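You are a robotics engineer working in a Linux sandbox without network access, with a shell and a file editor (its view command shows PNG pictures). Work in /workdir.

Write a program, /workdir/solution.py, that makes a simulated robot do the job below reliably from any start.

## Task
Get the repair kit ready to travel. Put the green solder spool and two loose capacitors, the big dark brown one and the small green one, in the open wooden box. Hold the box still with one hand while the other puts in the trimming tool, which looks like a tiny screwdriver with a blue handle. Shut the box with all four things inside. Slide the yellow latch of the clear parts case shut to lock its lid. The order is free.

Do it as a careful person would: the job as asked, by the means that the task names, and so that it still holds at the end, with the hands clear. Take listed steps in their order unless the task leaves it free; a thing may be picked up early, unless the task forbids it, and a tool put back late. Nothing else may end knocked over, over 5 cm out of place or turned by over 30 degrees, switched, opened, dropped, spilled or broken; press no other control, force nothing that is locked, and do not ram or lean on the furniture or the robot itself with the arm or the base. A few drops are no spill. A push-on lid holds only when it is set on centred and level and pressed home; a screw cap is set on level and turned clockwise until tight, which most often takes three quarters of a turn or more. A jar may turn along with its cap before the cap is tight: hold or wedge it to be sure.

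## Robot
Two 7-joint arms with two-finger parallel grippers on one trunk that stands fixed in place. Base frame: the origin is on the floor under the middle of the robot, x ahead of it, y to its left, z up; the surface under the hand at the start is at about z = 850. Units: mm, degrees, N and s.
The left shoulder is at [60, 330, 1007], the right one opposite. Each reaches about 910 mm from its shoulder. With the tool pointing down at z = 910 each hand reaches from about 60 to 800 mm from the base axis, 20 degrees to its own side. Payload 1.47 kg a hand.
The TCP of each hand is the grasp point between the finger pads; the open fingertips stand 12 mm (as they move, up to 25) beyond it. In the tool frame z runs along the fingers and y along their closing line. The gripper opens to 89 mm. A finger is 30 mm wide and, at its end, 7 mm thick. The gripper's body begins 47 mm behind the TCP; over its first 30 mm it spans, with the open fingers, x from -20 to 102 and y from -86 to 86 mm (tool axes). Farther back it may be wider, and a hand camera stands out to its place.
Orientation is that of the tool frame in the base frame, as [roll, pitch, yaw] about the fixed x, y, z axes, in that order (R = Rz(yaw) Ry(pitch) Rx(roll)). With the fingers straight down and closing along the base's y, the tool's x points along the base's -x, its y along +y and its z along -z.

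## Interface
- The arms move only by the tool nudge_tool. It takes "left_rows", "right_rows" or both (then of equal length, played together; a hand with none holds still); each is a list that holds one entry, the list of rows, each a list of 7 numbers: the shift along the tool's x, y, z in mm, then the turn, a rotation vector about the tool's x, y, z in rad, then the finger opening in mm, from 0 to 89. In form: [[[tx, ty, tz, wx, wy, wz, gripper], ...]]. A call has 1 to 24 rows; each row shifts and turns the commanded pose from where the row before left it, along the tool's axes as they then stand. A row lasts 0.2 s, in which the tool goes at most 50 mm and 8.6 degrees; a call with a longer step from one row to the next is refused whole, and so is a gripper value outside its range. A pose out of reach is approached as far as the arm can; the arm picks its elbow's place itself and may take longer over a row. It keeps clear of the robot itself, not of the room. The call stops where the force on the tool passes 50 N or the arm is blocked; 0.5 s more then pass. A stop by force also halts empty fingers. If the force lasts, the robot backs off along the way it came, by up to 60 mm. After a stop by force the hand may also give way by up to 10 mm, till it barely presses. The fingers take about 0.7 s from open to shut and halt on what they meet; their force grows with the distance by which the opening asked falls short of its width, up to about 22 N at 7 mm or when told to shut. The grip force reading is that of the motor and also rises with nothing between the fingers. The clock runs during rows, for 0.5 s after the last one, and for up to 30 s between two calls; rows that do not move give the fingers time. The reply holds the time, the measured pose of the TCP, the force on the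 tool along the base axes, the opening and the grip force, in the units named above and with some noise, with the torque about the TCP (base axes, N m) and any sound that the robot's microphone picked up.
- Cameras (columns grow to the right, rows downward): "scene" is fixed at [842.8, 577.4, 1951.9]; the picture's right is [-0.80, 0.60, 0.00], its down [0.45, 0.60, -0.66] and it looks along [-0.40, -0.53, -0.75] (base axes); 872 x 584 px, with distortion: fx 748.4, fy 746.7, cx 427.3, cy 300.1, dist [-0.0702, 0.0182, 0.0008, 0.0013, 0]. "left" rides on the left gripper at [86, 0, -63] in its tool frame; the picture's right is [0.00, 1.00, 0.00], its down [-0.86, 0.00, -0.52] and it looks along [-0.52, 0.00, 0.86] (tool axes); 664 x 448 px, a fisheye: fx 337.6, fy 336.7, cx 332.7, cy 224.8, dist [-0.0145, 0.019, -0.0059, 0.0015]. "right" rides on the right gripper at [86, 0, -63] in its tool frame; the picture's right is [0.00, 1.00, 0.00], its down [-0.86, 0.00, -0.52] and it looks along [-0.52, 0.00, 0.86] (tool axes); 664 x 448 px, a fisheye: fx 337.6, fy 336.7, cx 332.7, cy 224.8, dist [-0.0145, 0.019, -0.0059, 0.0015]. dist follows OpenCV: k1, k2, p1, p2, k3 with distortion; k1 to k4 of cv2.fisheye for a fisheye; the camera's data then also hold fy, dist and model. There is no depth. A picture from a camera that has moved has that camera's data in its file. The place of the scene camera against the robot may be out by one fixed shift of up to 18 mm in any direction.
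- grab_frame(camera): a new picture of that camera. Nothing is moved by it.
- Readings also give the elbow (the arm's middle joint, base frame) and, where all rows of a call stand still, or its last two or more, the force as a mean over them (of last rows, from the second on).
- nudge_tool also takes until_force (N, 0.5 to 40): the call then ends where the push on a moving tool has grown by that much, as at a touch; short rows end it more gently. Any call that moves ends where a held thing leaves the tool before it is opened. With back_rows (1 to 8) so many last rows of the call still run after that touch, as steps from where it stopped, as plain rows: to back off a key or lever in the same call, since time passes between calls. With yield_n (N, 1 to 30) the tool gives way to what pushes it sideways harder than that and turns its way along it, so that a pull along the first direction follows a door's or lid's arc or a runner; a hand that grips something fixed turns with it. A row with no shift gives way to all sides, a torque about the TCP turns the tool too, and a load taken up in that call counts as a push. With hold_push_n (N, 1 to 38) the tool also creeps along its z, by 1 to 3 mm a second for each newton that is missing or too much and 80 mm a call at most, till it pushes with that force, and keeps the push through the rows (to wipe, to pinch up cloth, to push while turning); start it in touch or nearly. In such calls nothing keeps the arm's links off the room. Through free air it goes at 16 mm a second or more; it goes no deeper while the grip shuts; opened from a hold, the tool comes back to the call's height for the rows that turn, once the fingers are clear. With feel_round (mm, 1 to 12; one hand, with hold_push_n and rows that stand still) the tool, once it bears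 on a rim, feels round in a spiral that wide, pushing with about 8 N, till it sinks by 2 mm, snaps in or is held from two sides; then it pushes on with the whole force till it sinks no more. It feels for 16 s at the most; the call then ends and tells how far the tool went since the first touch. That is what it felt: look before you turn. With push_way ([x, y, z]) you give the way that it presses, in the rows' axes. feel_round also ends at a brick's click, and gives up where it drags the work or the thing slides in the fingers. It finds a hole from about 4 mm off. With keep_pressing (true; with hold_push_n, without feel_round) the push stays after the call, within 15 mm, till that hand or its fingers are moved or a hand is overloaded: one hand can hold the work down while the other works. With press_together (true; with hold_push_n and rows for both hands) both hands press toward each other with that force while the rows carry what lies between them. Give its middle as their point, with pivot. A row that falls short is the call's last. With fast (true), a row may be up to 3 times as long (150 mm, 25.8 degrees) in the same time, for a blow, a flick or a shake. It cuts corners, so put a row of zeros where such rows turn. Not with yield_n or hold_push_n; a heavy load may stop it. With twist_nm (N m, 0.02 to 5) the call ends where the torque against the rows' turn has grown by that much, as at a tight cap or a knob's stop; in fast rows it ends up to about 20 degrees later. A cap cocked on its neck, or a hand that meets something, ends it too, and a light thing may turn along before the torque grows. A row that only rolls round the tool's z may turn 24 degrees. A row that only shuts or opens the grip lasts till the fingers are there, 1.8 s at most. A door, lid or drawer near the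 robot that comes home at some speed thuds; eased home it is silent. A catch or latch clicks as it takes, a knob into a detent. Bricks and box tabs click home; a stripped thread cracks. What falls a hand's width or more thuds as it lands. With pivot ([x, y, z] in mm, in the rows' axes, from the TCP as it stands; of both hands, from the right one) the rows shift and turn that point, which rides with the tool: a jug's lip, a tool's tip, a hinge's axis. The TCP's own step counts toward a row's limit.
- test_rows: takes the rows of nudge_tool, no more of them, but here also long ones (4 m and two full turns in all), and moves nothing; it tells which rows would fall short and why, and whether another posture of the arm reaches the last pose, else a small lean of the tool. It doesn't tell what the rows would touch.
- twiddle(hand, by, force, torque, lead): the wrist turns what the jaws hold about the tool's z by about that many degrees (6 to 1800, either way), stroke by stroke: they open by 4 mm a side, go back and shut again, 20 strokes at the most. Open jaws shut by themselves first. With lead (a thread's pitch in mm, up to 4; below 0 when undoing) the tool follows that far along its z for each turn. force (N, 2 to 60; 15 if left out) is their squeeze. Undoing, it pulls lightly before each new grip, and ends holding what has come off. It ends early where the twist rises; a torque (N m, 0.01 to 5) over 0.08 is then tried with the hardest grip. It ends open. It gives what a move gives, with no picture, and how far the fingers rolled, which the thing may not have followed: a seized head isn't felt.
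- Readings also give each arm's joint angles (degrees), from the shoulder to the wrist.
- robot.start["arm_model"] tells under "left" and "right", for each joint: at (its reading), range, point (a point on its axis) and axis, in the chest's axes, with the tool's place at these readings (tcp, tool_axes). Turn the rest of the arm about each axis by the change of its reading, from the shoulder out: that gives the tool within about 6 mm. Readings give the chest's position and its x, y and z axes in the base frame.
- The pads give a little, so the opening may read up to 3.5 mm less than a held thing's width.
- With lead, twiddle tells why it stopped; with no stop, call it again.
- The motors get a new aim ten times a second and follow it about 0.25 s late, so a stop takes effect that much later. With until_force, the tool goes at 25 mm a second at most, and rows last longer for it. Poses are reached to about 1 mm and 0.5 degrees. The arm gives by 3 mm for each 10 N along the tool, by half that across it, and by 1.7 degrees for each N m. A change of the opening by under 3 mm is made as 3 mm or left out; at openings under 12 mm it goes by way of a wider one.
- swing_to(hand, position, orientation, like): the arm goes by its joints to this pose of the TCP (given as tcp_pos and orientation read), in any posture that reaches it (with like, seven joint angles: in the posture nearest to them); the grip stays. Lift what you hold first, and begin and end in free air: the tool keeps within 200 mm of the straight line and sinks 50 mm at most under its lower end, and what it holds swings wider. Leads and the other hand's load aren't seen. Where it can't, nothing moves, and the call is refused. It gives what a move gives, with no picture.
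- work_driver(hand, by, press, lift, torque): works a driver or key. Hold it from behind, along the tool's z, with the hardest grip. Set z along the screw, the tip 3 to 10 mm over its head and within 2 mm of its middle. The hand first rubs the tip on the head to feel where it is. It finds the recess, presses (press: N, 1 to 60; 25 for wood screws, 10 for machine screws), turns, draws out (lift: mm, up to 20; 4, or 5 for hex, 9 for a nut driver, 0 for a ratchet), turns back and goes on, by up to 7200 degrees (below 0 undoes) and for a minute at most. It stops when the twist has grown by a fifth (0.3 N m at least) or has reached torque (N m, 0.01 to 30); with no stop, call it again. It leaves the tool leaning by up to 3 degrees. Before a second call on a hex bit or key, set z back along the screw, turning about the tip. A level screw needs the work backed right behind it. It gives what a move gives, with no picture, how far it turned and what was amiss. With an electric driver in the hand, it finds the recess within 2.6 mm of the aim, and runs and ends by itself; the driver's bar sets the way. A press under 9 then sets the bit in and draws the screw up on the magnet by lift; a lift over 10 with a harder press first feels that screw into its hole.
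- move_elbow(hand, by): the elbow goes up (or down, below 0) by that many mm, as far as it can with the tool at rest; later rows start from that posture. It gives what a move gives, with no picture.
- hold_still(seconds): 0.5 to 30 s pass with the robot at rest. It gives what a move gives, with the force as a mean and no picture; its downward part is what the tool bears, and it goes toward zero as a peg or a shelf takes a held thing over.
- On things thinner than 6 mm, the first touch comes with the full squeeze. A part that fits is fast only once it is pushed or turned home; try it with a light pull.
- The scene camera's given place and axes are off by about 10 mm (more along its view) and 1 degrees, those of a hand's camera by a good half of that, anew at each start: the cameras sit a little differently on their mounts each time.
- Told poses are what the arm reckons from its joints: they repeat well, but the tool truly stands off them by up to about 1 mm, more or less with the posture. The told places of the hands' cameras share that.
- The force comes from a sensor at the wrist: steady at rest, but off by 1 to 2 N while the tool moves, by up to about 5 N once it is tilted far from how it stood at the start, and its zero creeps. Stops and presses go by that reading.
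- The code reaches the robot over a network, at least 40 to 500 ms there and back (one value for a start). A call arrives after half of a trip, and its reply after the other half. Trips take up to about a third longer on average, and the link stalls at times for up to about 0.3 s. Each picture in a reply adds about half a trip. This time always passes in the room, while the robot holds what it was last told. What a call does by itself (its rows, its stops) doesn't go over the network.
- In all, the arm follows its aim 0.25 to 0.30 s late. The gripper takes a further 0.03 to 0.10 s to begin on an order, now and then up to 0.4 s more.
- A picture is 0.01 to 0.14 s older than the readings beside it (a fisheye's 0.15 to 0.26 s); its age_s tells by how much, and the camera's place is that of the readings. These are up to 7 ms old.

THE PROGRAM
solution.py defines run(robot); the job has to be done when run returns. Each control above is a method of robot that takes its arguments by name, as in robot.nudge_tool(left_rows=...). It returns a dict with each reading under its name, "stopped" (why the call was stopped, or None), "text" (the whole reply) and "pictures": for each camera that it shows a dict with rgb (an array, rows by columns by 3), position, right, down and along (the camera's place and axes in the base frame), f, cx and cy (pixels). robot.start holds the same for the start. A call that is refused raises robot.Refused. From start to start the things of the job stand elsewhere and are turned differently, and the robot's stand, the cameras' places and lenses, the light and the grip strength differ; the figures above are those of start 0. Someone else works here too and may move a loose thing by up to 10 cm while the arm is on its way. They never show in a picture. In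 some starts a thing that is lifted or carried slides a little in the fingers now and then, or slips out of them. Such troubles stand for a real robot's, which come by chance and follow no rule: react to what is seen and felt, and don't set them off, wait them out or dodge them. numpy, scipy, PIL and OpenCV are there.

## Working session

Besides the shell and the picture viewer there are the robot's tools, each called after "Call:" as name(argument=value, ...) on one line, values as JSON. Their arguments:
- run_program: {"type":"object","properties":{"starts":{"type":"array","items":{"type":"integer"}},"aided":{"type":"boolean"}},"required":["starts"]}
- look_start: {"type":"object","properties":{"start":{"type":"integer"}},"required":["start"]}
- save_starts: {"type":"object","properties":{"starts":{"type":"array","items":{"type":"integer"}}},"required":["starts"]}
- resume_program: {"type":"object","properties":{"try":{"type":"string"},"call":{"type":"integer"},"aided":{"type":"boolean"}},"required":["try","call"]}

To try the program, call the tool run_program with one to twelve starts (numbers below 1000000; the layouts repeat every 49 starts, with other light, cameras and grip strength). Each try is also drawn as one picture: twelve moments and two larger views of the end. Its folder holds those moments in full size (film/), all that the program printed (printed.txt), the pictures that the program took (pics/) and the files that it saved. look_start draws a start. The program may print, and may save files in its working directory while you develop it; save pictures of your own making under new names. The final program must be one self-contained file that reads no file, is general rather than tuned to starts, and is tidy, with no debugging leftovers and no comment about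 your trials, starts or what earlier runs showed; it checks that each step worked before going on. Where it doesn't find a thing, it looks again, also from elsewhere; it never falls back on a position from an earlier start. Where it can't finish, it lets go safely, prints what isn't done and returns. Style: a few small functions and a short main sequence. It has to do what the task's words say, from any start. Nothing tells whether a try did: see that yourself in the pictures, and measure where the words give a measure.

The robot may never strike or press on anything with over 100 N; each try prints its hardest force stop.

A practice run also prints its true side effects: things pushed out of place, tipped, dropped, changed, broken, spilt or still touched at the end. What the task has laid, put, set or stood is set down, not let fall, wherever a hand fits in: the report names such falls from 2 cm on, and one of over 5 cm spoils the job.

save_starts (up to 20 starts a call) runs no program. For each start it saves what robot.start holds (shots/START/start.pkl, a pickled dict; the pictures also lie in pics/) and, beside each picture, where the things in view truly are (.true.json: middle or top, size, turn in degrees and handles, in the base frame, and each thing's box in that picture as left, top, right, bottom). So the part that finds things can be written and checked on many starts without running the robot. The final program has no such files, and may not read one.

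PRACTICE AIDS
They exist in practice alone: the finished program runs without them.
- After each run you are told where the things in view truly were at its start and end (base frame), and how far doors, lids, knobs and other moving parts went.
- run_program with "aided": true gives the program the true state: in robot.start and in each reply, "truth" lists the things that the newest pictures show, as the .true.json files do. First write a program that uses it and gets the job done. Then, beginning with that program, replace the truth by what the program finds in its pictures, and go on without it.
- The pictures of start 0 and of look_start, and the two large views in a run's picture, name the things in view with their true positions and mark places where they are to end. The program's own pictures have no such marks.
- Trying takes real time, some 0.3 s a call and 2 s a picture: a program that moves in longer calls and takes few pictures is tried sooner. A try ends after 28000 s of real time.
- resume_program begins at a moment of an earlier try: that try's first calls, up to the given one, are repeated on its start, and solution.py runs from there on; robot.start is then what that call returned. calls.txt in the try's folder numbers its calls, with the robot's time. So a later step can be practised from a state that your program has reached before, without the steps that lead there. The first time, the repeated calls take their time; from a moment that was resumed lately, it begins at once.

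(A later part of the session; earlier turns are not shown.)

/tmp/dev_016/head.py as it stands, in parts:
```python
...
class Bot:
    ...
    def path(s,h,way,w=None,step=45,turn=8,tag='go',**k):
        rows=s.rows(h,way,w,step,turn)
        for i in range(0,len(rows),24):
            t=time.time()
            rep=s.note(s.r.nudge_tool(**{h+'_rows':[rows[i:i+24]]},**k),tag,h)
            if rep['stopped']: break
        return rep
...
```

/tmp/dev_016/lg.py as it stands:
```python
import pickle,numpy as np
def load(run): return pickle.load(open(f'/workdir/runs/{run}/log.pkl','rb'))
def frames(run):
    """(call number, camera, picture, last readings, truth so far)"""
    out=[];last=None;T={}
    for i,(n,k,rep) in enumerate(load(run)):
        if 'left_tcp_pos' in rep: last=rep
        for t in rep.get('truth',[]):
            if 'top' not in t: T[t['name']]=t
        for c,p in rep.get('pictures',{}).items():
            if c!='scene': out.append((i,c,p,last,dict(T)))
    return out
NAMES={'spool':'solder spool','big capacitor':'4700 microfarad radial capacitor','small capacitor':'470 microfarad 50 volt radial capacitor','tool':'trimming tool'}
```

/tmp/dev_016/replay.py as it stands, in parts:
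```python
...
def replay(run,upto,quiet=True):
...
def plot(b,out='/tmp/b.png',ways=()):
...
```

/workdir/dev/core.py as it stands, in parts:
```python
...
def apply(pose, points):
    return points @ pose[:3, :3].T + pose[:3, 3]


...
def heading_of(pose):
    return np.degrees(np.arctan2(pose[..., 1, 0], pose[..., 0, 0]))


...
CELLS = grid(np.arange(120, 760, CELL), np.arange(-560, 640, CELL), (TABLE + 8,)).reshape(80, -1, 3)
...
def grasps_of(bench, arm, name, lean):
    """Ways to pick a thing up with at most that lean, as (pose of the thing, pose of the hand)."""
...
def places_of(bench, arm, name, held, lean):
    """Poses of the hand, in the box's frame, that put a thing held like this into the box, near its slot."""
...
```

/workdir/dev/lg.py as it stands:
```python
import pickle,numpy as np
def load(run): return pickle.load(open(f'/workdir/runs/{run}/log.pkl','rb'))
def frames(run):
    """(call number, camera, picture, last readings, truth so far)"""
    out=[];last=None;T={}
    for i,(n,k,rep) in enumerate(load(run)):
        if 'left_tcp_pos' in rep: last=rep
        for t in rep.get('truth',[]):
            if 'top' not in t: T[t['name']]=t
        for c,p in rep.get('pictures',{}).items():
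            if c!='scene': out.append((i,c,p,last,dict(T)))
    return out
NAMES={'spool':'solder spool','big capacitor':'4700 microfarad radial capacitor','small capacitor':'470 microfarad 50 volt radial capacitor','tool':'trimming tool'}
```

```bash
cd /workdir; cat dev/p1.py
```

```text
"""Pack the repair kit: four things into the wooden box, its lid shut, the parts case latched.

Units are mm, degrees and N. Poses are 4 x 4 matrices. A "block" is a pose whose axes are scaled to
the half sizes of a cuboid; everything that can collide is a stack of blocks.
"""
import collections
import contextlib
import copy
import itertools

import cv2
import numpy as np
from scipy.optimize import least_squares
from scipy.spatial import ConvexHull
from scipy.spatial.transform import Rotation

TABLE = 850.0
FLOOR, RIM = 10.0, 46.0
LID_OPEN = 105.0
HIGH = TABLE + 270
NOTHING = np.zeros((0, 4, 4))


class Trouble(Exception):
    """A step did not work."""


# ---------------------------------------------------------------- geometry

def shift(x=0.0, y=0.0, z=0.0):
    offset = np.stack(np.broadcast_arrays(x, y, z), -1)
    out = np.tile(np.eye(4), offset.shape[:-1] + (1, 1))
    out[..., :3, 3] = offset
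    return out


def turn(x=0.0, y=0.0, z=0.0):
    vector = np.stack(np.broadcast_arrays(x, y, z), -1)
    out = np.tile(np.eye(4), vector.shape[:-1] + (1, 1))
    out[..., :3, :3] = Rotation.from_rotvec(vector, degrees=True).as_matrix()
    return out


def pose_of(position, axes):
    out = shift(*position)
    out[:3, :3] = Rotation.from_matrix(axes).as_matrix()
    return out


def block(*spans):
    return shift(*np.mean(spans, 1)) @ np.diag([*np.ptp(spans, axis=1) / 2, 1])


def apply(pose, points):
    return points @ pose[:3, :3].T + pose[:3, 3]


def unit(vectors):
    return vectors / (np.linalg.norm(vectors, axis=-1, keepdims=True) + 1e-12)


def wrap(angle, period=360):
    return (angle + period / 2) % period - period / 2


def heading_of(pose):
    return np.degrees(np.arctan2(pose[..., 1, 0], pose[..., 0, 0]))


def distance(a, b):
    return np.linalg.norm((a - b)[..., :3, 3], axis=-1)


def between(start, end, step):
    """Poses on the straight line from start (left out) to end, which is turned alike."""
    return np.linspace(start, end, int(np.ceil(distance(start, end) / step)) + 1)[1:]


def grid(*values):
    return np.stack(np.meshgrid(*values, indexing="ij"), -1).reshape(-1, len(values)).astype(float)


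def ring(x, y, radius, count=16):
    angle = np.arange(count) * 2 * np.pi / count
    return np.c_[x + radius * np.cos(angle), y + radius * np.sin(angle)]


def prism(xs, section):
    return np.array([(x, y, z) for x in xs for y, z in section], float)


def corners(blocks):
    return [apply(b, grid(*[(-1, 1)] * 3)) for b in blocks]


def gaps(movers, fixed, far):
    """For each stack of moving blocks, its distance from the fixed blocks, up to far; below 0 if they overlap."""
    size, fixed_size = abs(movers[..., :3, :3]).sum(-1), abs(fixed[:, :3, :3]).sum(-1)
    low, high = (movers[..., :3, 3] - size).min((0, 1)), (movers[..., :3, 3] + size).max((0, 1))
    near = (abs(fixed[:, :3, 3] - (low + high) / 2) - fixed_size - (high - low) / 2 < far).all(1)
    fixed, fixed_size = fixed[near], fixed_size[near]
    apart = abs(movers[:, :, None, :3, 3] - fixed[:, :3, 3]) - size[:, :, None] - fixed_size
    stack, part, other = np.nonzero((apart < far).all(-1))
    a, b = movers[stack, part, :3], fixed[other, :3]
    u, v = unit(a[..., :3].swapaxes(1, 2)), unit(b[..., :3].swapaxes(1, 2))
    axes = unit(np.concatenate([u, v, np.cross(u[:, :, None], v[:, None]).reshape(-1, 9, 3) + 1e-6], 1))
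    span = abs(axes @ np.concatenate([a[..., :3], b[..., :3]], 2)).sum(2)
    out = np.full(len(movers), float(far))
    np.minimum.at(out, stack, (abs(axes @ (a - b)[..., 3:])[..., 0] - span).max(1))
    return out


def fingertip(opening):
    """How far the fingertips stand beyond the TCP."""
    return 55 * np.sqrt(1 - ((opening - 18) / 110) ** 2) - 30.5


def lid_pose(angle):
    return shift(-48, 0, RIM) @ turn(y=-np.asarray(angle))


# ---------------------------------------------------------------- seeing

class View:
    """A hand camera's picture, with colours scaled so that the table is white."""

    def __init__(self, picture, correction=np.eye(4)):
        axes = np.array([picture[name] for name in ("right", "down", "along")]).T
        self.pose = pose_of(picture["position"], axes) @ correction
        self.lens = picture
        rgb = cv2.GaussianBlur(picture["rgb"].astype(np.float32) + 2, (0, 0), 0.7)
        light = rgb.sum(2)
        pale = (light >= np.percentile(light, 70)) & (rgb.min(2) > 0.65 * rgb.max(2))
        self.rgb = rgb / np.median(rgb[pale], 0) if pale.any() else rgb / 255
        self.grey = self.rgb.mean(2)
        self.tint = self.rgb / (self.rgb.sum(2, keepdims=True) + 0.1)
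        self.hidden = self.field(lambda pixels: np.hypot(*(pixels - (picture["cx"], picture["cy"])).T)) > 360
        self.hidden[[0, -1]] = self.hidden[:, [0, -1]] = True

    def field(self, function):
        """A smooth function of the pixels, as a picture."""
        height, width = self.grey.shape
        rows = np.arange(1.5, height, 4)
        values = function(grid(rows, np.arange(1.5, width, 4))[:, ::-1])
        return cv2.resize(values.reshape(len(rows), -1), (width, height))

    def bend(self, angle):
        return 1 + angle ** 2 * np.polyval(self.lens["dist"][3::-1], angle ** 2)

    def rays(self, pixels):
        lens = self.lens
        flat = (np.asarray(pixels) - (lens["cx"], lens["cy"])) / (lens["f"], lens["fy"])
        angle = radius = np.linalg.norm(flat, axis=-1, keepdims=True)
        for _ in range(5):
            angle = radius / self.bend(angle)
        return np.concatenate([np.sin(angle) * unit(flat), np.cos(angle)], -1)

    def pixels(self, points):
        lens, local = self.lens, unit(apply(np.linalg.inv(self.pose), points))
        angle = np.arccos(local[..., 2:])
        return unit(local[..., :2]) * angle * self.bend(angle) * (lens["f"], lens["fy"]) + (lens["cx"], lens["cy"])

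    def ground(self, pixels, height):
        """Where the pixels' rays come down to this height above the table."""
        way, eye = self.rays(pixels) @ self.pose[:3, :3].T, self.pose[:3, 3]
        return eye + way * (TABLE + height - eye[2]) / np.minimum(way[..., 2:], -0.05)


def outline_distance(solids, camera, rays):
    """Signed distance, in about pixels, of camera rays from the outline of some convex solids."""
    distances = []
    for solid in solids:
        seen = unit(apply(np.linalg.inv(camera), solid))
        middle = unit(seen.mean(0))
        across = unit(np.cross(middle, (0.3, 0.9, 0.1)))
        flat = np.c_[seen @ across, seen @ np.cross(middle, across)] / (seen @ middle)[:, None]
        rim = seen[ConvexHull(flat, qhull_options="QJ").vertices]
        distances.append((rays @ unit(np.cross(np.roll(rim, -1, 0), rim)).T).max(1))
    return 337 * np.min(distances, 0)


def robust_fit(residuals, guess, scales):
    for scale in scales:
        guess = least_squares(residuals, guess, loss="cauchy", f_scale=scale, max_nfev=12).x
    return guess


def finger_solids(opening):
    def plate(ys, half, front, back, bevel):
        return np.array([(side * x, y, z) for side in (-1, 1) for y in ys for x, z in
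                         ((half - bevel, front), (half, front - bevel), (half, back + bevel), (half - bevel, back))])
    pin = (11.2, -45.7)
    root = (20.7 - opening / 2, -77.2 - fingertip(opening))
    parts = [plate((0.3, 2.2), 14.6, -1, -38.1, 1.7), plate((2.2, 7.2), 15.7, 0, -40.6, 2),
             grid((-8.1, 8.1), (5, 13.9), (-45, -11.6)),
             prism((-13.3, 13.3), np.r_[ring(*pin, 6), ring(*root, 6)]),
             prism((-9, 9), np.r_[ring(*pin, 5), ring(27.1, -60, 3.9)])]
    return [(part + (0, opening / 2, fingertip(opening) - 0.35)) * (1, side, 1) for part in parts for side in (1, -1)]


def finger_edges(views):
    """Rays along the edges of what stays dark in all these pictures: the open fingers."""
    grey = cv2.resize(np.max([view.grey for view in views], 0), None, fx=3, fy=3, interpolation=cv2.INTER_CUBIC)
    window = np.ones((19, 19), np.uint8)
    high, low = cv2.dilate(grey, window), cv2.erode(grey, window)
    dark = (grey < np.where(high - low > 0.25, (high + low) / 2, 0.35)).astype(np.uint8)
    dark = cv2.morphologyEx(dark, cv2.MORPH_OPEN, np.ones((7, 7), np.uint8))
    edge = (dark > cv2.erode(dark, np.ones((3, 3), np.uint8))) & (high - low > 0.3) & (low < 0.3)
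    pixels = (np.argwhere(edge)[:, ::-1] + 0.5) / 3 - 0.5
    height, width = views[0].grey.shape
    wanted = (pixels[:, 1] > 0.45 * height) & (pixels[:, 1] < height - 4) & (abs(pixels[:, 0] / width - 0.5) < 0.41)
    return views[0].rays(pixels[wanted][::9])


def calibrate(views, tool, opening):
    """The correction of a hand camera's place that makes the fingers appear where they are, or None."""
    rays, solids = finger_edges(views), finger_solids(opening)
    nominal = np.linalg.inv(tool) @ views[-1].pose

    def misfit(x):
        return outline_distance(solids, nominal @ shift(*x[:3]) @ turn(*x[3:6]), rays)

    def residuals(x):
        return np.r_[misfit(x) - x[6], x / (23, 23, 23, 2, 2, 2, 1)]

    tries = np.c_[grid(*[np.arange(-16, 17, 4)] * 3), np.zeros((729, 4))]
    x = max(tries, key=lambda x: np.exp(-misfit(x) ** 2 / 50).sum())
    x = robust_fit(residuals, x, (4, 1.5, 0.5))
    calibrate.n = (abs(misfit(x)) < 1).sum(), len(rays), x, rays, misfit(x) #D
    return shift(*x[:3]) @ turn(*x[3:6]) if (abs(misfit(x)) < 1).sum() > 150 else None
```

```bash
cd /workdir; cat dev/p1b.py; cat dev/replay.py dev/t_plan.py dev/show.sh dev/brief.sh dev/ed.py
```

```text
def box_blocks(lid):
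    """The box and its lid; the walls are taken a little thick, so that nothing is planned to graze them."""
    walls = [block((-50, 50), (-75, 75), (0, 5))]
    walls += [turn(z=a) @ block(*spans, (0, RIM)) for a in (0, 180)
              for spans in (((38, 47), (-72, 72)), ((-47, 47), (63, 72)))]
    return np.r_[walls, lid_pose(lid) @ [block((3, 97), (-72, 72), (0, 6.4)), block((90, 104), (-41, -18), (0, 8))]]


def box_solids(lid):
    return corners([block((-47, 47), (-72, 72), (5, RIM)), lid_pose(lid) @ block((3, 97), (-72, 72), (0, 6.4))])


def cylinder(length, diameter):
    return prism((-length / 2, length / 2), ring(0, diameter / 2, diameter / 2))


SOLIDS = {"tool": [prism((-22.5, 22.5), np.r_[grid((-6.3, 6.3), (1.5, 7.5)), grid((-5, 5), (0, 9))])],
          "spool": [prism((0, 22), ring(0, 0, 22))[:, ::-1]],
          "big capacitor": [cylinder(32, 18)], "small capacitor": [cylinder(20, 12)],
          "latch": [grid((-9.5, 9.5), (-30.5, 30.5), (57.5, 60)), grid((-9.5, -7), (-30.5, 30.5), (47, 60))]}


def covered(view, solids, margin):
    """The pixels that lie on these solids or within the margin of them."""
    return view.field(lambda pixels: outline_distance(solids, view.pose, view.rays(pixels))) < margin


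def blobs(mask, least):
    """The outlines, as pixels, of the mask's patches of at least that area."""
    found = cv2.findContours(mask.astype(np.uint8), cv2.RETR_EXTERNAL, cv2.CHAIN_APPROX_NONE)[0]
    return [outline[:, 0] for outline in found if cv2.contourArea(outline) >= least]


def filled(view, outline):
    return cv2.fillPoly(np.zeros(view.grey.shape, np.uint8), [outline], 1) > 0


def fit_place(solids, sightings, guess, scales):
    """Fit x, y and turn of solids standing on the table to outlines, given as (view, pixels)."""
    rays = [(view.pose, view.rays(pixels)) for view, pixels in sightings]

    def place(x):
        return shift(x[0], x[1], TABLE) @ turn(z=x[2])

    def misfit(x):
        placed = [apply(place(x), solid) for solid in solids]
        return np.concatenate([outline_distance(placed, *seen) for seen in rays]) - x[3]

    x = robust_fit(lambda x: np.r_[misfit(x), 2 * x[3], (x[2] - guess[2]) / 50], np.r_[guess, 0], scales)
    return place(x), abs(misfit(x)), x[3]


def sample(image, pixels):
    pixels = np.asarray(pixels, np.float32).reshape(len(pixels), -1, 2)
    return cv2.remap(image.astype(np.float32), pixels[..., 0], pixels[..., 1], cv2.INTER_LINEAR,
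                     borderMode=cv2.BORDER_CONSTANT, borderValue=np.nan)


def wood(view):
    red, green, blue = view.tint.transpose(2, 0, 1)
    return (red - green > np.maximum(0.07, 1.5 * (green - blue))) & (view.grey < 0.6) & ~view.hidden


def in_the_open(view, pixels):
    """Those of the pixels that are not next to a hidden part of the picture."""
    return pixels[cv2.dilate(view.hidden.astype(np.uint8), np.ones((7, 7)))[pixels[:, 1], pixels[:, 0]] == 0]


def wood_outline(view):
    return in_the_open(view, np.concatenate(blobs(wood(view), 2000) + [np.zeros((0, 2), int)])[::5])


def box_guesses(views, lid):
    """Rough places of the box, best first: those where most of it falls on wood in the pictures."""
    spots = [view.ground(max(outlines, key=cv2.contourArea), 50).mean(0) for view in views
             if (outlines := blobs(wood(view), 2000))]
    tries = grid(*np.median(spots, 0)[:2, None] + np.arange(-96, 97, 12), np.arange(0, 360, 10))
    marks = np.r_[grid((-43, 0, 43), (-68, 0, 68), (RIM,)), grid((-43, 43), (-68, 68), (8,)),
                  apply(lid_pose(lid), grid((48, 92), (-68, 0, 68), (3,)))]
    points = marks @ turn(z=tries[:, 2])[:, :3, :3].swapaxes(1, 2) + np.c_[tries[:, :2], np.full(len(tries), TABLE)][:, None]
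    cost = 0
    for view in views:
        off_wood = cv2.distanceTransform((~(wood(view) | view.hidden)).astype(np.uint8), cv2.DIST_L2, 3)
        cost = cost + np.nan_to_num(sample(np.minimum(off_wood, 25) + 3 * view.hidden, view.pixels(points)), nan=3).sum(1)
    best = [min(np.flatnonzero(tries[:, 2] // 30 == sector), key=cost.__getitem__) for sector in range(12)]
    return tries[sorted(best, key=cost.__getitem__)[:12 if lid else 3]]


def find_box(views, lids, last=None):
    """The pose of the box, or None, and which of these angles its lid has."""
    sightings = [(view, pixels) for view in views if len(pixels := wood_outline(view)) > 30]
    best, share = (None, lids[-1]), 0.65
    for lid in lids if sightings else ():
        for guess in box_guesses(views, lid) if last is None else [(*last[:2, 3], heading_of(last))]:
            pose, misfit, _ = fit_place(box_solids(lid), sightings, guess, (12, 4, 1) if last is None else (4, 1))
            find_box.n = float(round((misfit < 2).mean(), 2)), len(misfit) #D
            if (misfit < 2).mean() > share:
                best, share = (pose, lid), (misfit < 2).mean()
            if share > 0.85:
                return best
    return best


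def standing_out(view):
    """The pixels that do not look like the bare table."""
    light = cv2.morphologyEx(view.grey, cv2.MORPH_CLOSE, np.ones((61, 61), np.uint8))
    mask = (view.grey < 0.6 * np.clip(light, 0.4, 1.1)) | (np.ptp(view.tint, axis=2) > 0.07)
    mask = cv2.morphologyEx(mask.astype(np.uint8), cv2.MORPH_CLOSE, np.ones((3, 3), np.uint8))
    return cv2.morphologyEx(mask, cv2.MORPH_OPEN, np.ones((3, 3), np.uint8)) > 0


def kind_of(view, patch, length):
    """Which of the four things a patch may be, by its colour and length."""
    red, green, blue = view.tint[patch].T
    if np.median(blue - green) > 0.14 and np.median(view.grey[patch]) < 0.45 and 38 < length < 65:
        return "tool"
    if np.percentile(red - green, 25) < -0.035 and np.median(blue - green) < 0.03:
        return "spool" if 38 < length < 90 else "small capacitor" if 14 < length < 38 else None
    if np.percentile(red - green, 80) > 0.022 and np.percentile(blue - green, 80) > -0.03 and 26 < length < 56:
        return "big capacitor"
    return None


def rough_place(view, outline, height):
    (x, y), sides, angle = cv2.minAreaRect(view.ground(outline, height)[:, :2].astype(np.float32))
    return np.array([x, y, angle + 90 * (sides[1] > sides[0])]), max(sides)


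def toward_tip(views, pose):
    """Turn the trimming tool's pose so that its x points along the thin shaft, in all pictures that show it there."""
    def ridge(view, side):
        strip = apply(pose, grid(side * np.arange(27, 57), np.arange(-8, 8.1, 0.5), (4.5,))).reshape(30, -1, 3)
        profile = np.median(sample(np.where(view.hidden, np.nan, np.log(view.grey)), view.pixels(strip)), 0)
        steps = [[profile - np.roll(profile, by) for by in (-width, 0, width)] for width in (3, 6)]
        return min(abs(np.median(steps, 1))[:, 6:-6].max(), 0.15)

    handle = apply(pose, grid((-14, 14), (0,), (6,)))
    views = [view for view in views if (sample(view.tint[..., 2] - view.tint[..., 1], view.pixels(handle)) > 0.1).all()]
    vote = np.nansum([ridge(view, 1) - ridge(view, -1) for view in views])
    toward_tip.n = round(float(vote), 2), len(views) #D
    return pose if vote >= 0 else pose @ turn(z=180)


def find_things(view, mask):
    """The things that lie by themselves in the mask: name -> (pose, doubt, patch)."""
    found = {}
    for outline in blobs(mask & ~view.hidden, 60):
        guess, length = rough_place(view, outline, 9)
        if length > 90 or guess[0] > 750 or abs(guess[1]) > 550:
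            continue
        patch = filled(view, cv2.convexHull(outline))
        name, outline = kind_of(view, patch, length), blobs(patch, 0)[0]
        seen = in_the_open(view, outline)
        if name is None or len(seen) < 0.6 * len(outline):
            continue
        pose, misfit, swell = fit_place(SOLIDS[name], [(view, seen)], guess, (3, 1))
        doubt = (misfit.mean() + abs(swell) / 2) / np.sqrt(patch.sum()) * (len(outline) / len(seen)) ** 2
        if doubt < found.get(name, (None, 0.1))[1]:
            found[name] = (pose, doubt, patch)
    return found


def table_edge(views):
    """The x at which the pale table begins."""
    xs = np.arange(60, 340, 2)
    points = grid(xs, np.arange(-450, 451, 10), (TABLE,)).reshape(len(xs), -1, 3)
    grey = np.hstack([sample(np.where(view.hidden, np.nan, view.grey), view.pixels(points)) for view in views])
    dark = (grey < 0.55).sum(1) > (grey >= 0.55).sum(1)
    return xs[dark].max(initial=xs[0])


def find_latch(view):
    """The pose of the yellow latch, with x the way that it slides shut, or None."""
    red, green, blue = view.tint.transpose(2, 0, 1)
    yellow = (green - blue > 0.13) & (red - blue > 0.26) & (view.grey > 0.15) & ~view.hidden
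    for outline in sorted(blobs(yellow, 150), key=cv2.contourArea, reverse=True):
        guess, length = rough_place(view, outline, 57)
        if 52 < length < 80 and 350 < guess[0] < 850 and abs(guess[1]) < 520:
            guess[2] = guess[2] % 180 - 90
            pose, misfit, swell = fit_place(SOLIDS["latch"], [(view, outline)], guess, (3, 1))
            find_latch.n = np.median(misfit), swell #D
            if np.median(misfit) < 1.5 and abs(swell) < 2.5:
                return pose
    return None
import sys,io,contextlib; sys.path.insert(0,'/workdir/dev')
from lg import *; import core
class Stop(BaseException): pass
class Fake:
    class Refused(Exception): pass
    def __init__(s,log,upto): s.log=log; s.i=0; s.upto=upto; s.start=log[0][2]
    def __getattr__(s,n):
        def f(**k):
            s.i+=1
            if s.i>s.upto or s.i>=len(s.log): raise Stop()
            if s.log[s.i][0]!=n: print('DIVERGED at',s.i,n,s.log[s.i][0],file=sys.stderr); raise Stop()
            return s.log[s.i][2]
        return f
def replay(run,upto,quiet=True):
    keep=[]; init=core.Bench.__init__
    def new(s,r): keep.append(s); init(s,r)
    core.Bench.__init__=new
    try:
        with contextlib.redirect_stdout(io.StringIO() if quiet else sys.stdout): core.run(Fake(load(run),upto))
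    except Stop: pass
    core.Bench.__init__=init
    return keep[0]
def bgr(view): 
    import numpy as np
    return np.ascontiguousarray(view.lens['rgb'][...,::-1])
def plot(b,out='/tmp/b.png',ways=()):
    import numpy as np,cv2
    im=np.full((700,1300,3),255,np.uint8)
    px=lambda p: np.c_[650-p[:,1],780-p[:,0]].astype(np.int32)
    for c in core.corners(b.obstacles()[1:]): cv2.polylines(im,[cv2.convexHull(px(c))],True,(0,0,0),1)
    for w in ways: cv2.polylines(im,[px(w[:,:3,3])],False,(0,0,255),1)
    cv2.line(im,(0,780-int(b.edge)),(1300,780-int(b.edge)),(255,0,0))
    cv2.imwrite(out,im)
exec(''.join(open(f).read() for f in('p1.py','p1b.py','p2.py','p3.py')))
import tr,lg,time,types,sys
np.set_printoptions(precision=0,suppress=True,linewidth=170)
def world(s):
    T=tr.truth(s); b=Bench(types.SimpleNamespace(start=tr.start(s)))
    P=lambda t:shift(*t['centre'][:2],TABLE)@turn(z=t.get('yaw',-14.5))
    b.box=P(T['wooden box']); b.latch=P(T['case latch']); b.edge=b.latch[0,3]-420
    for k,n in lg.NAMES.items(): b.loose[k]=P(T[n])@shift({'tool':-18,'spool':0}.get(k,-4))
    d=CELLS[...,:2]-b.latch[:2,3]
    for c,r in(((-274,-111),18),((-105,-100),42),((-65,20),52),((-85,195),80)): b.clutter|=np.linalg.norm(d-c,axis=2)<r
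    return b
def lean(p): return np.degrees(np.arccos(min(1,abs(p[2,2]))))
if __name__=='__main__':
  for s in [int(a) for a in sys.argv[1:]] or [s for s in tr.starts() if s<49 and s!=1]:
    b=world(s); rng=np.random.default_rng(0); out='%2d'%s; t=time.time()
    for k in THINGS:
        p=plan_packing(b,k)
        if p is None:
            try: p=plan_relay(b,k)
            except Trouble: out+=' | NONE'; continue
            b.loose[k]=p.place@p.held; out+=' | relay'; p=plan_packing(b,k)
            if p is None: out+=' NONE'; continue
        q=p.place@p.held; m=p.arm.room(b.box@shift(z=np.array([0,18,36,85]))@p.place[None,None],THINGS[k].width+6,b.obstacles(without=k),p.held@THINGS[k].blocks)[0]; g=b.loose.pop(k)@np.linalg.inv(p.held); b.packed[k]=shift(*q[:2,3],FLOOR)@turn(z=heading_of(q))
        out+=' | %s g%.0f %s h%.0f t%.0f'%(p.arm.name[0],lean(g),np.array([*q[:2,3],heading_of(q)]),q[2,3]-10,lean(q))
        out+=' m%.1f'%m
        if p.pinch is not None: out+=' pin l%.0f'%(lean(p.pinch))
    print(' '.join(out.split()),'%.0fs'%(time.time()-t),flush=True)
# usage: show.sh run from to
cut -c1-200 runs/$1/out.txt | sed 's/\[//g; s/\]//g; s/, /,/g; s/stopped in row/STOP/; s/the force on the tool changed.*/touch/; s/^  //' | sed -n "$2,$3p"
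# non-call lines of a run
grep -v '^  #' runs/$1/out.txt | cut -c1-130 | sed 's/np.float64//g; s/  */ /g; s/ capacitor//; s/box moved by/bm/' | grep -v survey.*tool | tr '\n' ';' | sed 's/; *plan/\n plan/g'; echo
def sub(f,a,b):
    f='/workdir/dev/'+f; s=open(f).read(); assert s.count(a)==1,(f,s.count(a),a); open(f,'w').write(s.replace(a,b))
def between(f,a,z,b):
    """replace from a up to (not including) z"""
    f='/workdir/dev/'+f; s=open(f).read(); assert s.count(a)==1,(f,s.count(a),a); i=s.index(a); j=s.index(z,i+1) if z else len(s); open(f,'w').write(s[:i]+b+s[j:])
```

```bash
cd /workdir; ls runs | tail -30; ls runs/019_start22; sh dev/brief.sh 019_start22; grep -l "left the tool" runs/*/out.txt
```

```text
012_start2
012_start3
012_start4
013_start2
013_start5
013_start6
013_start7
013_start8
013_start9
014_start5
015_start5
016_start10
016_start12
016_start13
016_start14
016_start15
016_start16
016_start17
016_start18
017_start14
017_start19
017_start20
017_start61
018_start20
019_start21
019_start22
019_start23
019_start24
019_start25
019_start63
calls.txt
film
film.png
log.pkl
out.txt
pics
printed.txt
solution.py
 survey 210 (0.96, 470) {'big': (414.0, 86.0, 179), 'spo': (347.0, -49.0, 17), 'too': (309.0, -219.0, -36), 'sma': (229.0, -374.0
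 plan tool left True [ 0. -0. -57.] [ 12. -36. 10.] [[-0.0, -0.6, -0.8], [43.8, 46.1, 58.2]]; seen tool [ 308.8 -219.3] -36 off 0.6 0 doubt 0.043 (-0.23, 6); bm [-2.3 -1.3] -0.4 (0.99, 248); bm [1.3 1.4] 0.2 (0.92, 184); down tool [ 11. -36.1 9.6] 87
 plan small left True [-10. 0. -56.] [13. 34. 19.] None;pack: the left hand did not get there (None); survey 210 (0.95, 475) {'big': (414.0, 86.0, 177), 'spo': (347.0, -49.0, 153), 'sma': (229.0, -373.0, 79), 'box': (418.0, 232.0,
 plan small left True [-10. -0. -56.] [15. 35. 18.] None;pack: no free way for the left hand; survey 210 (0.97, 474) {'big': (415.0, 86.0, 178), 'spo': (348.0, -49.0, 157), 'sma': (229.0, -374.0, 78), 'box': (419.0, 232.0,
 plan small left True [-10. -0. -56.] [14. 37. 19.] None;pack: no free way for the left hand; survey 210 (0.96, 474) {'big': (415.0, 86.0, 179), 'spo': (348.0, -49.0, 21), 'sma': (229.0, -374.0, 79), 'box': (419.0, 232.0, 
 plan small left True [-10. 0. -56.] [15. 38. 23.] None;pack: no free way for the left hand; survey 210 (0.96, 474) {'big': (414.0, 86.0, 179), 'spo': (347.0, -49.0, 113), 'sma': (229.0, -374.0, 75), 'box': (419.0, 232.0,
 plan spool left True [ 0. 0. -57.] [-12. 18. 20.] None; seen spool [346.6 -47.7] 128 off 1.4 0 doubt 0.026 ;pack: the left hand did not get there (stopped in row 4 (left hand): the held thing left the tool; the commanded pose is now the m; survey 210 (0.92, 1223) {'big': (415.0, 85.0, 179), 'sma': (229.0, -373.0, 77), 'box': (419.0, 232.0, 166), 'lat': (627.0, -250.
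 plan big left True [ 0. 0. -57.] [-12. -33. 21.] None; seen big [414.1 85.4] 179 off 1.2 0 doubt 0.037 ; bm [-0. 0.3] -0.4 (0.96, 180); down big [-12.1 -33.4 10.3] 173; latch [15.8 1.6] slid 12.8;Not done: the small is not in the box; the box is not shut;cpu 146 calls 239;
runs/019_start22/out.txt
```

```bash
cd /workdir; cat runs/019_start22/printed.txt | cut -c1-600 | tail -30; grep -n "left the tool" runs/019_start22/out.txt | cut -c1-400; n=$(grep -n "left the tool" runs/019_start22/out.txt | head -1| cut -d: -f1); sh dev/show.sh 019_start22 $((n-12)) $((n+3)); grep -il "slip\|left the" runs/*/printed.txt runs/*/calls.txt
```

```text
pack: the left hand did not get there (None)
pack: no free way for the left hand
pack: no free way for the left hand
pack: no free way for the left hand
pack: the left hand did not get there (stopped in row 4 (left hand): the held thing left the tool; the commanded pose is now the measured one)
Not done: the small capacitor is not in the box; the box is not shut
cpu 146 calls 239

135:  # 149 381 put_in>travel l [425.6, 210.5, 979.5] F [-0.1, -0.1, 0.1] w 22.1 q [47, -21, -24, 135, -13, 62, -157] stopped in row 4 (left hand): the held thing left the tool; the commanded pose is now the measured one
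136:pack: the left hand did not get there (stopped in row 4 (left hand): the held thing left the tool; the commanded pose is now the measured one)
survey 210 (0.96,474) {'big': (414.0,86.0,179),'spo': (347.0,-49.0,113),'sma': (229.0,-374.0,75),'box': (419.0,232.0,166),'lat': (626.0,-251.0,-15)} 
plan spool left True   0.   0. -57. -12.  18.  20. None
# 139 357 travel>swing r 101.1,-799.9,1119.7 F 0.2,0.2,-0.6 w 88.8 q -64,0,-21,92,0,88,5 
# 140 360 travel>swing l 347.0,-49.6,1119.6 F -0.3,0.1,0.0 w 88.8 q 48,1,5,91,0,89,1 
# 141 364 line_up>travel l 347.1,-48.6,929.2 F -0.2,0.0,-0.1 w 58.0 q 47,3,6,119,0,57,1 
# 143 line_up>look grab_frame left 
seen spool 346.6 -47.7 128 off 1.4 0 doubt 0.026 
# 144 367 pack>pick_up l 346.9,-48.2,913.2 F 0.3,-0.2,-0.1 w 58.0 q 47,4,6,121,-1,55,1 
# 145 369 pick_up>touch l 346.6,-47.8,875.0 F -0.3,0.0,0.5 w 58.0 q 47,8,6,124,-1,49,2 
# 146 372 pick_up>grip l 346.6,-47.7,874.9 F -0.2,0.1,0.4 w 43.3 q 47,8,6,124,-1,49,2 
# 147 374 pack>pick_up l 347.2,-47.6,937.6 F 0.1,0.1,-1.3 w 43.3 q 46,3,7,119,0,59,1 
# 148 379 put_in>travel l 414.1,173.8,973.0 F 0.1,-0.4,-0.7 w 43.3 q 46,-19,-19,135,-9,61,-135 
# 149 381 put_in>travel l 425.6,210.5,979.5 F -0.1,-0.1,0.1 w 22.1 q 47,-21,-24,135,-13,62,-157 STOP 4 (left hand): the held thing left the tool; the commanded pose is now 
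pack: the left hand did not get there (STOP 4 (left hand): the held thing left the tool; the commanded pose is now the measured one)
# 150 382 free_hands>grip l 425.6,210.5,979.5 F -0.4,0.0,-0.2 w 0.0 q 46,-21,-24,135,-13,62,-157 
# 151 384 free_hands>grip l 425.6,210.5,979.5 F -0.4,0.0,-0.2 w 19.9 q 46,-21,-24,135,-13,62,-157 
runs/019_start22/printed.txt
```

```bash
cd /workdir; cp -r dev /tmp/dev_019; sh dev/brief.sh 019_start21; grep -n "no way" runs/019_start21/out.txt; n=$(grep -n "no way" runs/019_start21/out.txt | head -1| cut -d: -f1); sh dev/show.sh 019_start21 $((n-3)) $((n+1))
```

```text
 survey 210 (0.95, 475) {'too': (337.0, -160.0, 47), 'spo': (236.0, 16.0, 92), 'big': (306.0, -278.0, 139), 'sma': (241.0, -359.0
 plan tool left True [ 19. -0. -54.] [12. 36. 11.] [[-0.8, 0.0, -0.6], [13.9, -68.8, 57.1]]; seen tool [ 336.9 -161. ] 47 off 0.8 -1 doubt 0.044 (0.33, 6); bm [3.1 0.2] 0.1 (0.7, 172); bm [-3.4 0.5] 0.1 (0.99, 251); down tool [12.1 36.5 10.1] -88
 plan small left True [-10. 0. -56.] [ 15. -38. 15.] None; seen small [ 240.7 -359.2] 68 off 0.7 -1 doubt 0.05 ; bm [-0.6 -0.8] -0.5 (0.97, 155); down small [ 14.4 -37. 10. ] 176
 plan spool left True [ 0. 0. -57.] [-15. -17. 22.] None; seen spool [236. 16.8] 122 off 0.9 0 doubt 0.031 ; bm [0.6 0.4] 0.1 (0.98, 200); down spool [-14.8 -16. 10.6] -178;pack: no way to get the big into the box; survey 210 (0.96, 474) {'big': (306.0, -278.0, 138), 'box': (357.0, 332.0, -88), 'lat': (627.0, -250.0, -14)} []
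 plan big left True [ 0. -0. -57.] [-10. 34. 22.] None; seen big [ 304.1 -277.1] 137 off 2.0 0 doubt 0.079 ; bm [-0.4 1.1] 0.4 (0.98, 212); down big [-10.4 35.2 20.9] -179; bm [-0.8 0.3] -0.2 (0.93, 152); lid gap 1.8; latch [16. 0.5] slid 13.0;The repair kit is ready to travel.;cpu 42 calls 170;
92:pack: no way to get the big capacitor into the box
# 88 193 put_in>let_go l 340.0,345.5,885.8 F 0.0,0.5,-0.7 w 43.2 q 15,-34,-18,160,-15,53,-77 
# 89 194 let_go>grip l 341.0,345.6,885.9 F 0.2,0.2,0.1 w 50.5 q 15,-34,-18,160,-15,53,-77 
# 90 196 pack>put_in l 339.3,343.8,981.5 F 0.2,0.4,-0.2 w 50.5 q 16,-41,-14,148,-12,72,-77 
pack: no way to get the big capacitor into the box
# 91 198 free_hands l 338.9,342.2,1031.0 F -0.4,0.7,0.3 w 50.5 q 17,-41,-13,141,-11,80,-77 
```

```bash
cd /workdir/dev; cat > /tmp/t1.py <<'E'
import sys; sys.path.insert(0,'/workdir/dev')
from replay import *; from core import *
import time
np.set_printoptions(precision=1,suppress=True,linewidth=170)
b=replay('019_start21',90)
print(b.loose.keys(), {k:(p[:2,3],heading_of(p)) for k,p in b.packed.items()}, b.margin)
name='big capacitor'
print(b.loose[name][:2,3],heading_of(b.loose[name]))
plot(b)
for lean in (11,22,34):
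  for arm in b.arms:
    gs=list(grasps_of(b,arm,name,lean))
    n=[]
    for f,g in gs[:4]:
        n.append(len(list(places_of(b,arm,name,np.linalg.inv(g)@f,lean))))
    print(lean,arm.name,len(gs),n)
E
python3 /tmp/t1.py
```

```text
dict_keys(['big capacitor']) {'tool': (array([12.1, 36.5]), np.float64(-88.29367819305995)), 'small capacitor': (array([ 14.4, -37. ]), np.float64(176.09942927542406)), 'spool': (array([-14.8, -16. ]), np.float64(-178.48478136884944))} 2.5
[ 305.8 -277.8] 138.6910156834994
11 left 0 []
11 right 0 []
22 left 0 []
22 right 0 []
34 left 0 []
34 right 0 []
```

```bash
cd /workdir/dev; cat >> /tmp/t1.py <<'E'
c=CELLS[b.clutter]; loc=apply(np.linalg.inv(b.loose[name]),c); print(loc[np.linalg.norm(loc[:,:2],axis=1)<60][:,:2].tolist())
E
python3 /tmp/t1.py | tail -1 | cut -c1-600
```

```text
[[6.599956093494541, 19.409004276062632], [11.880911793478106, 13.399719219185124], [5.871626736600604, 8.118763519201588], [11.152582436584112, 2.1094784623240788], [16.433538136567677, -3.8998065945534304], [10.424253079690118, -9.180762294536995]]
```

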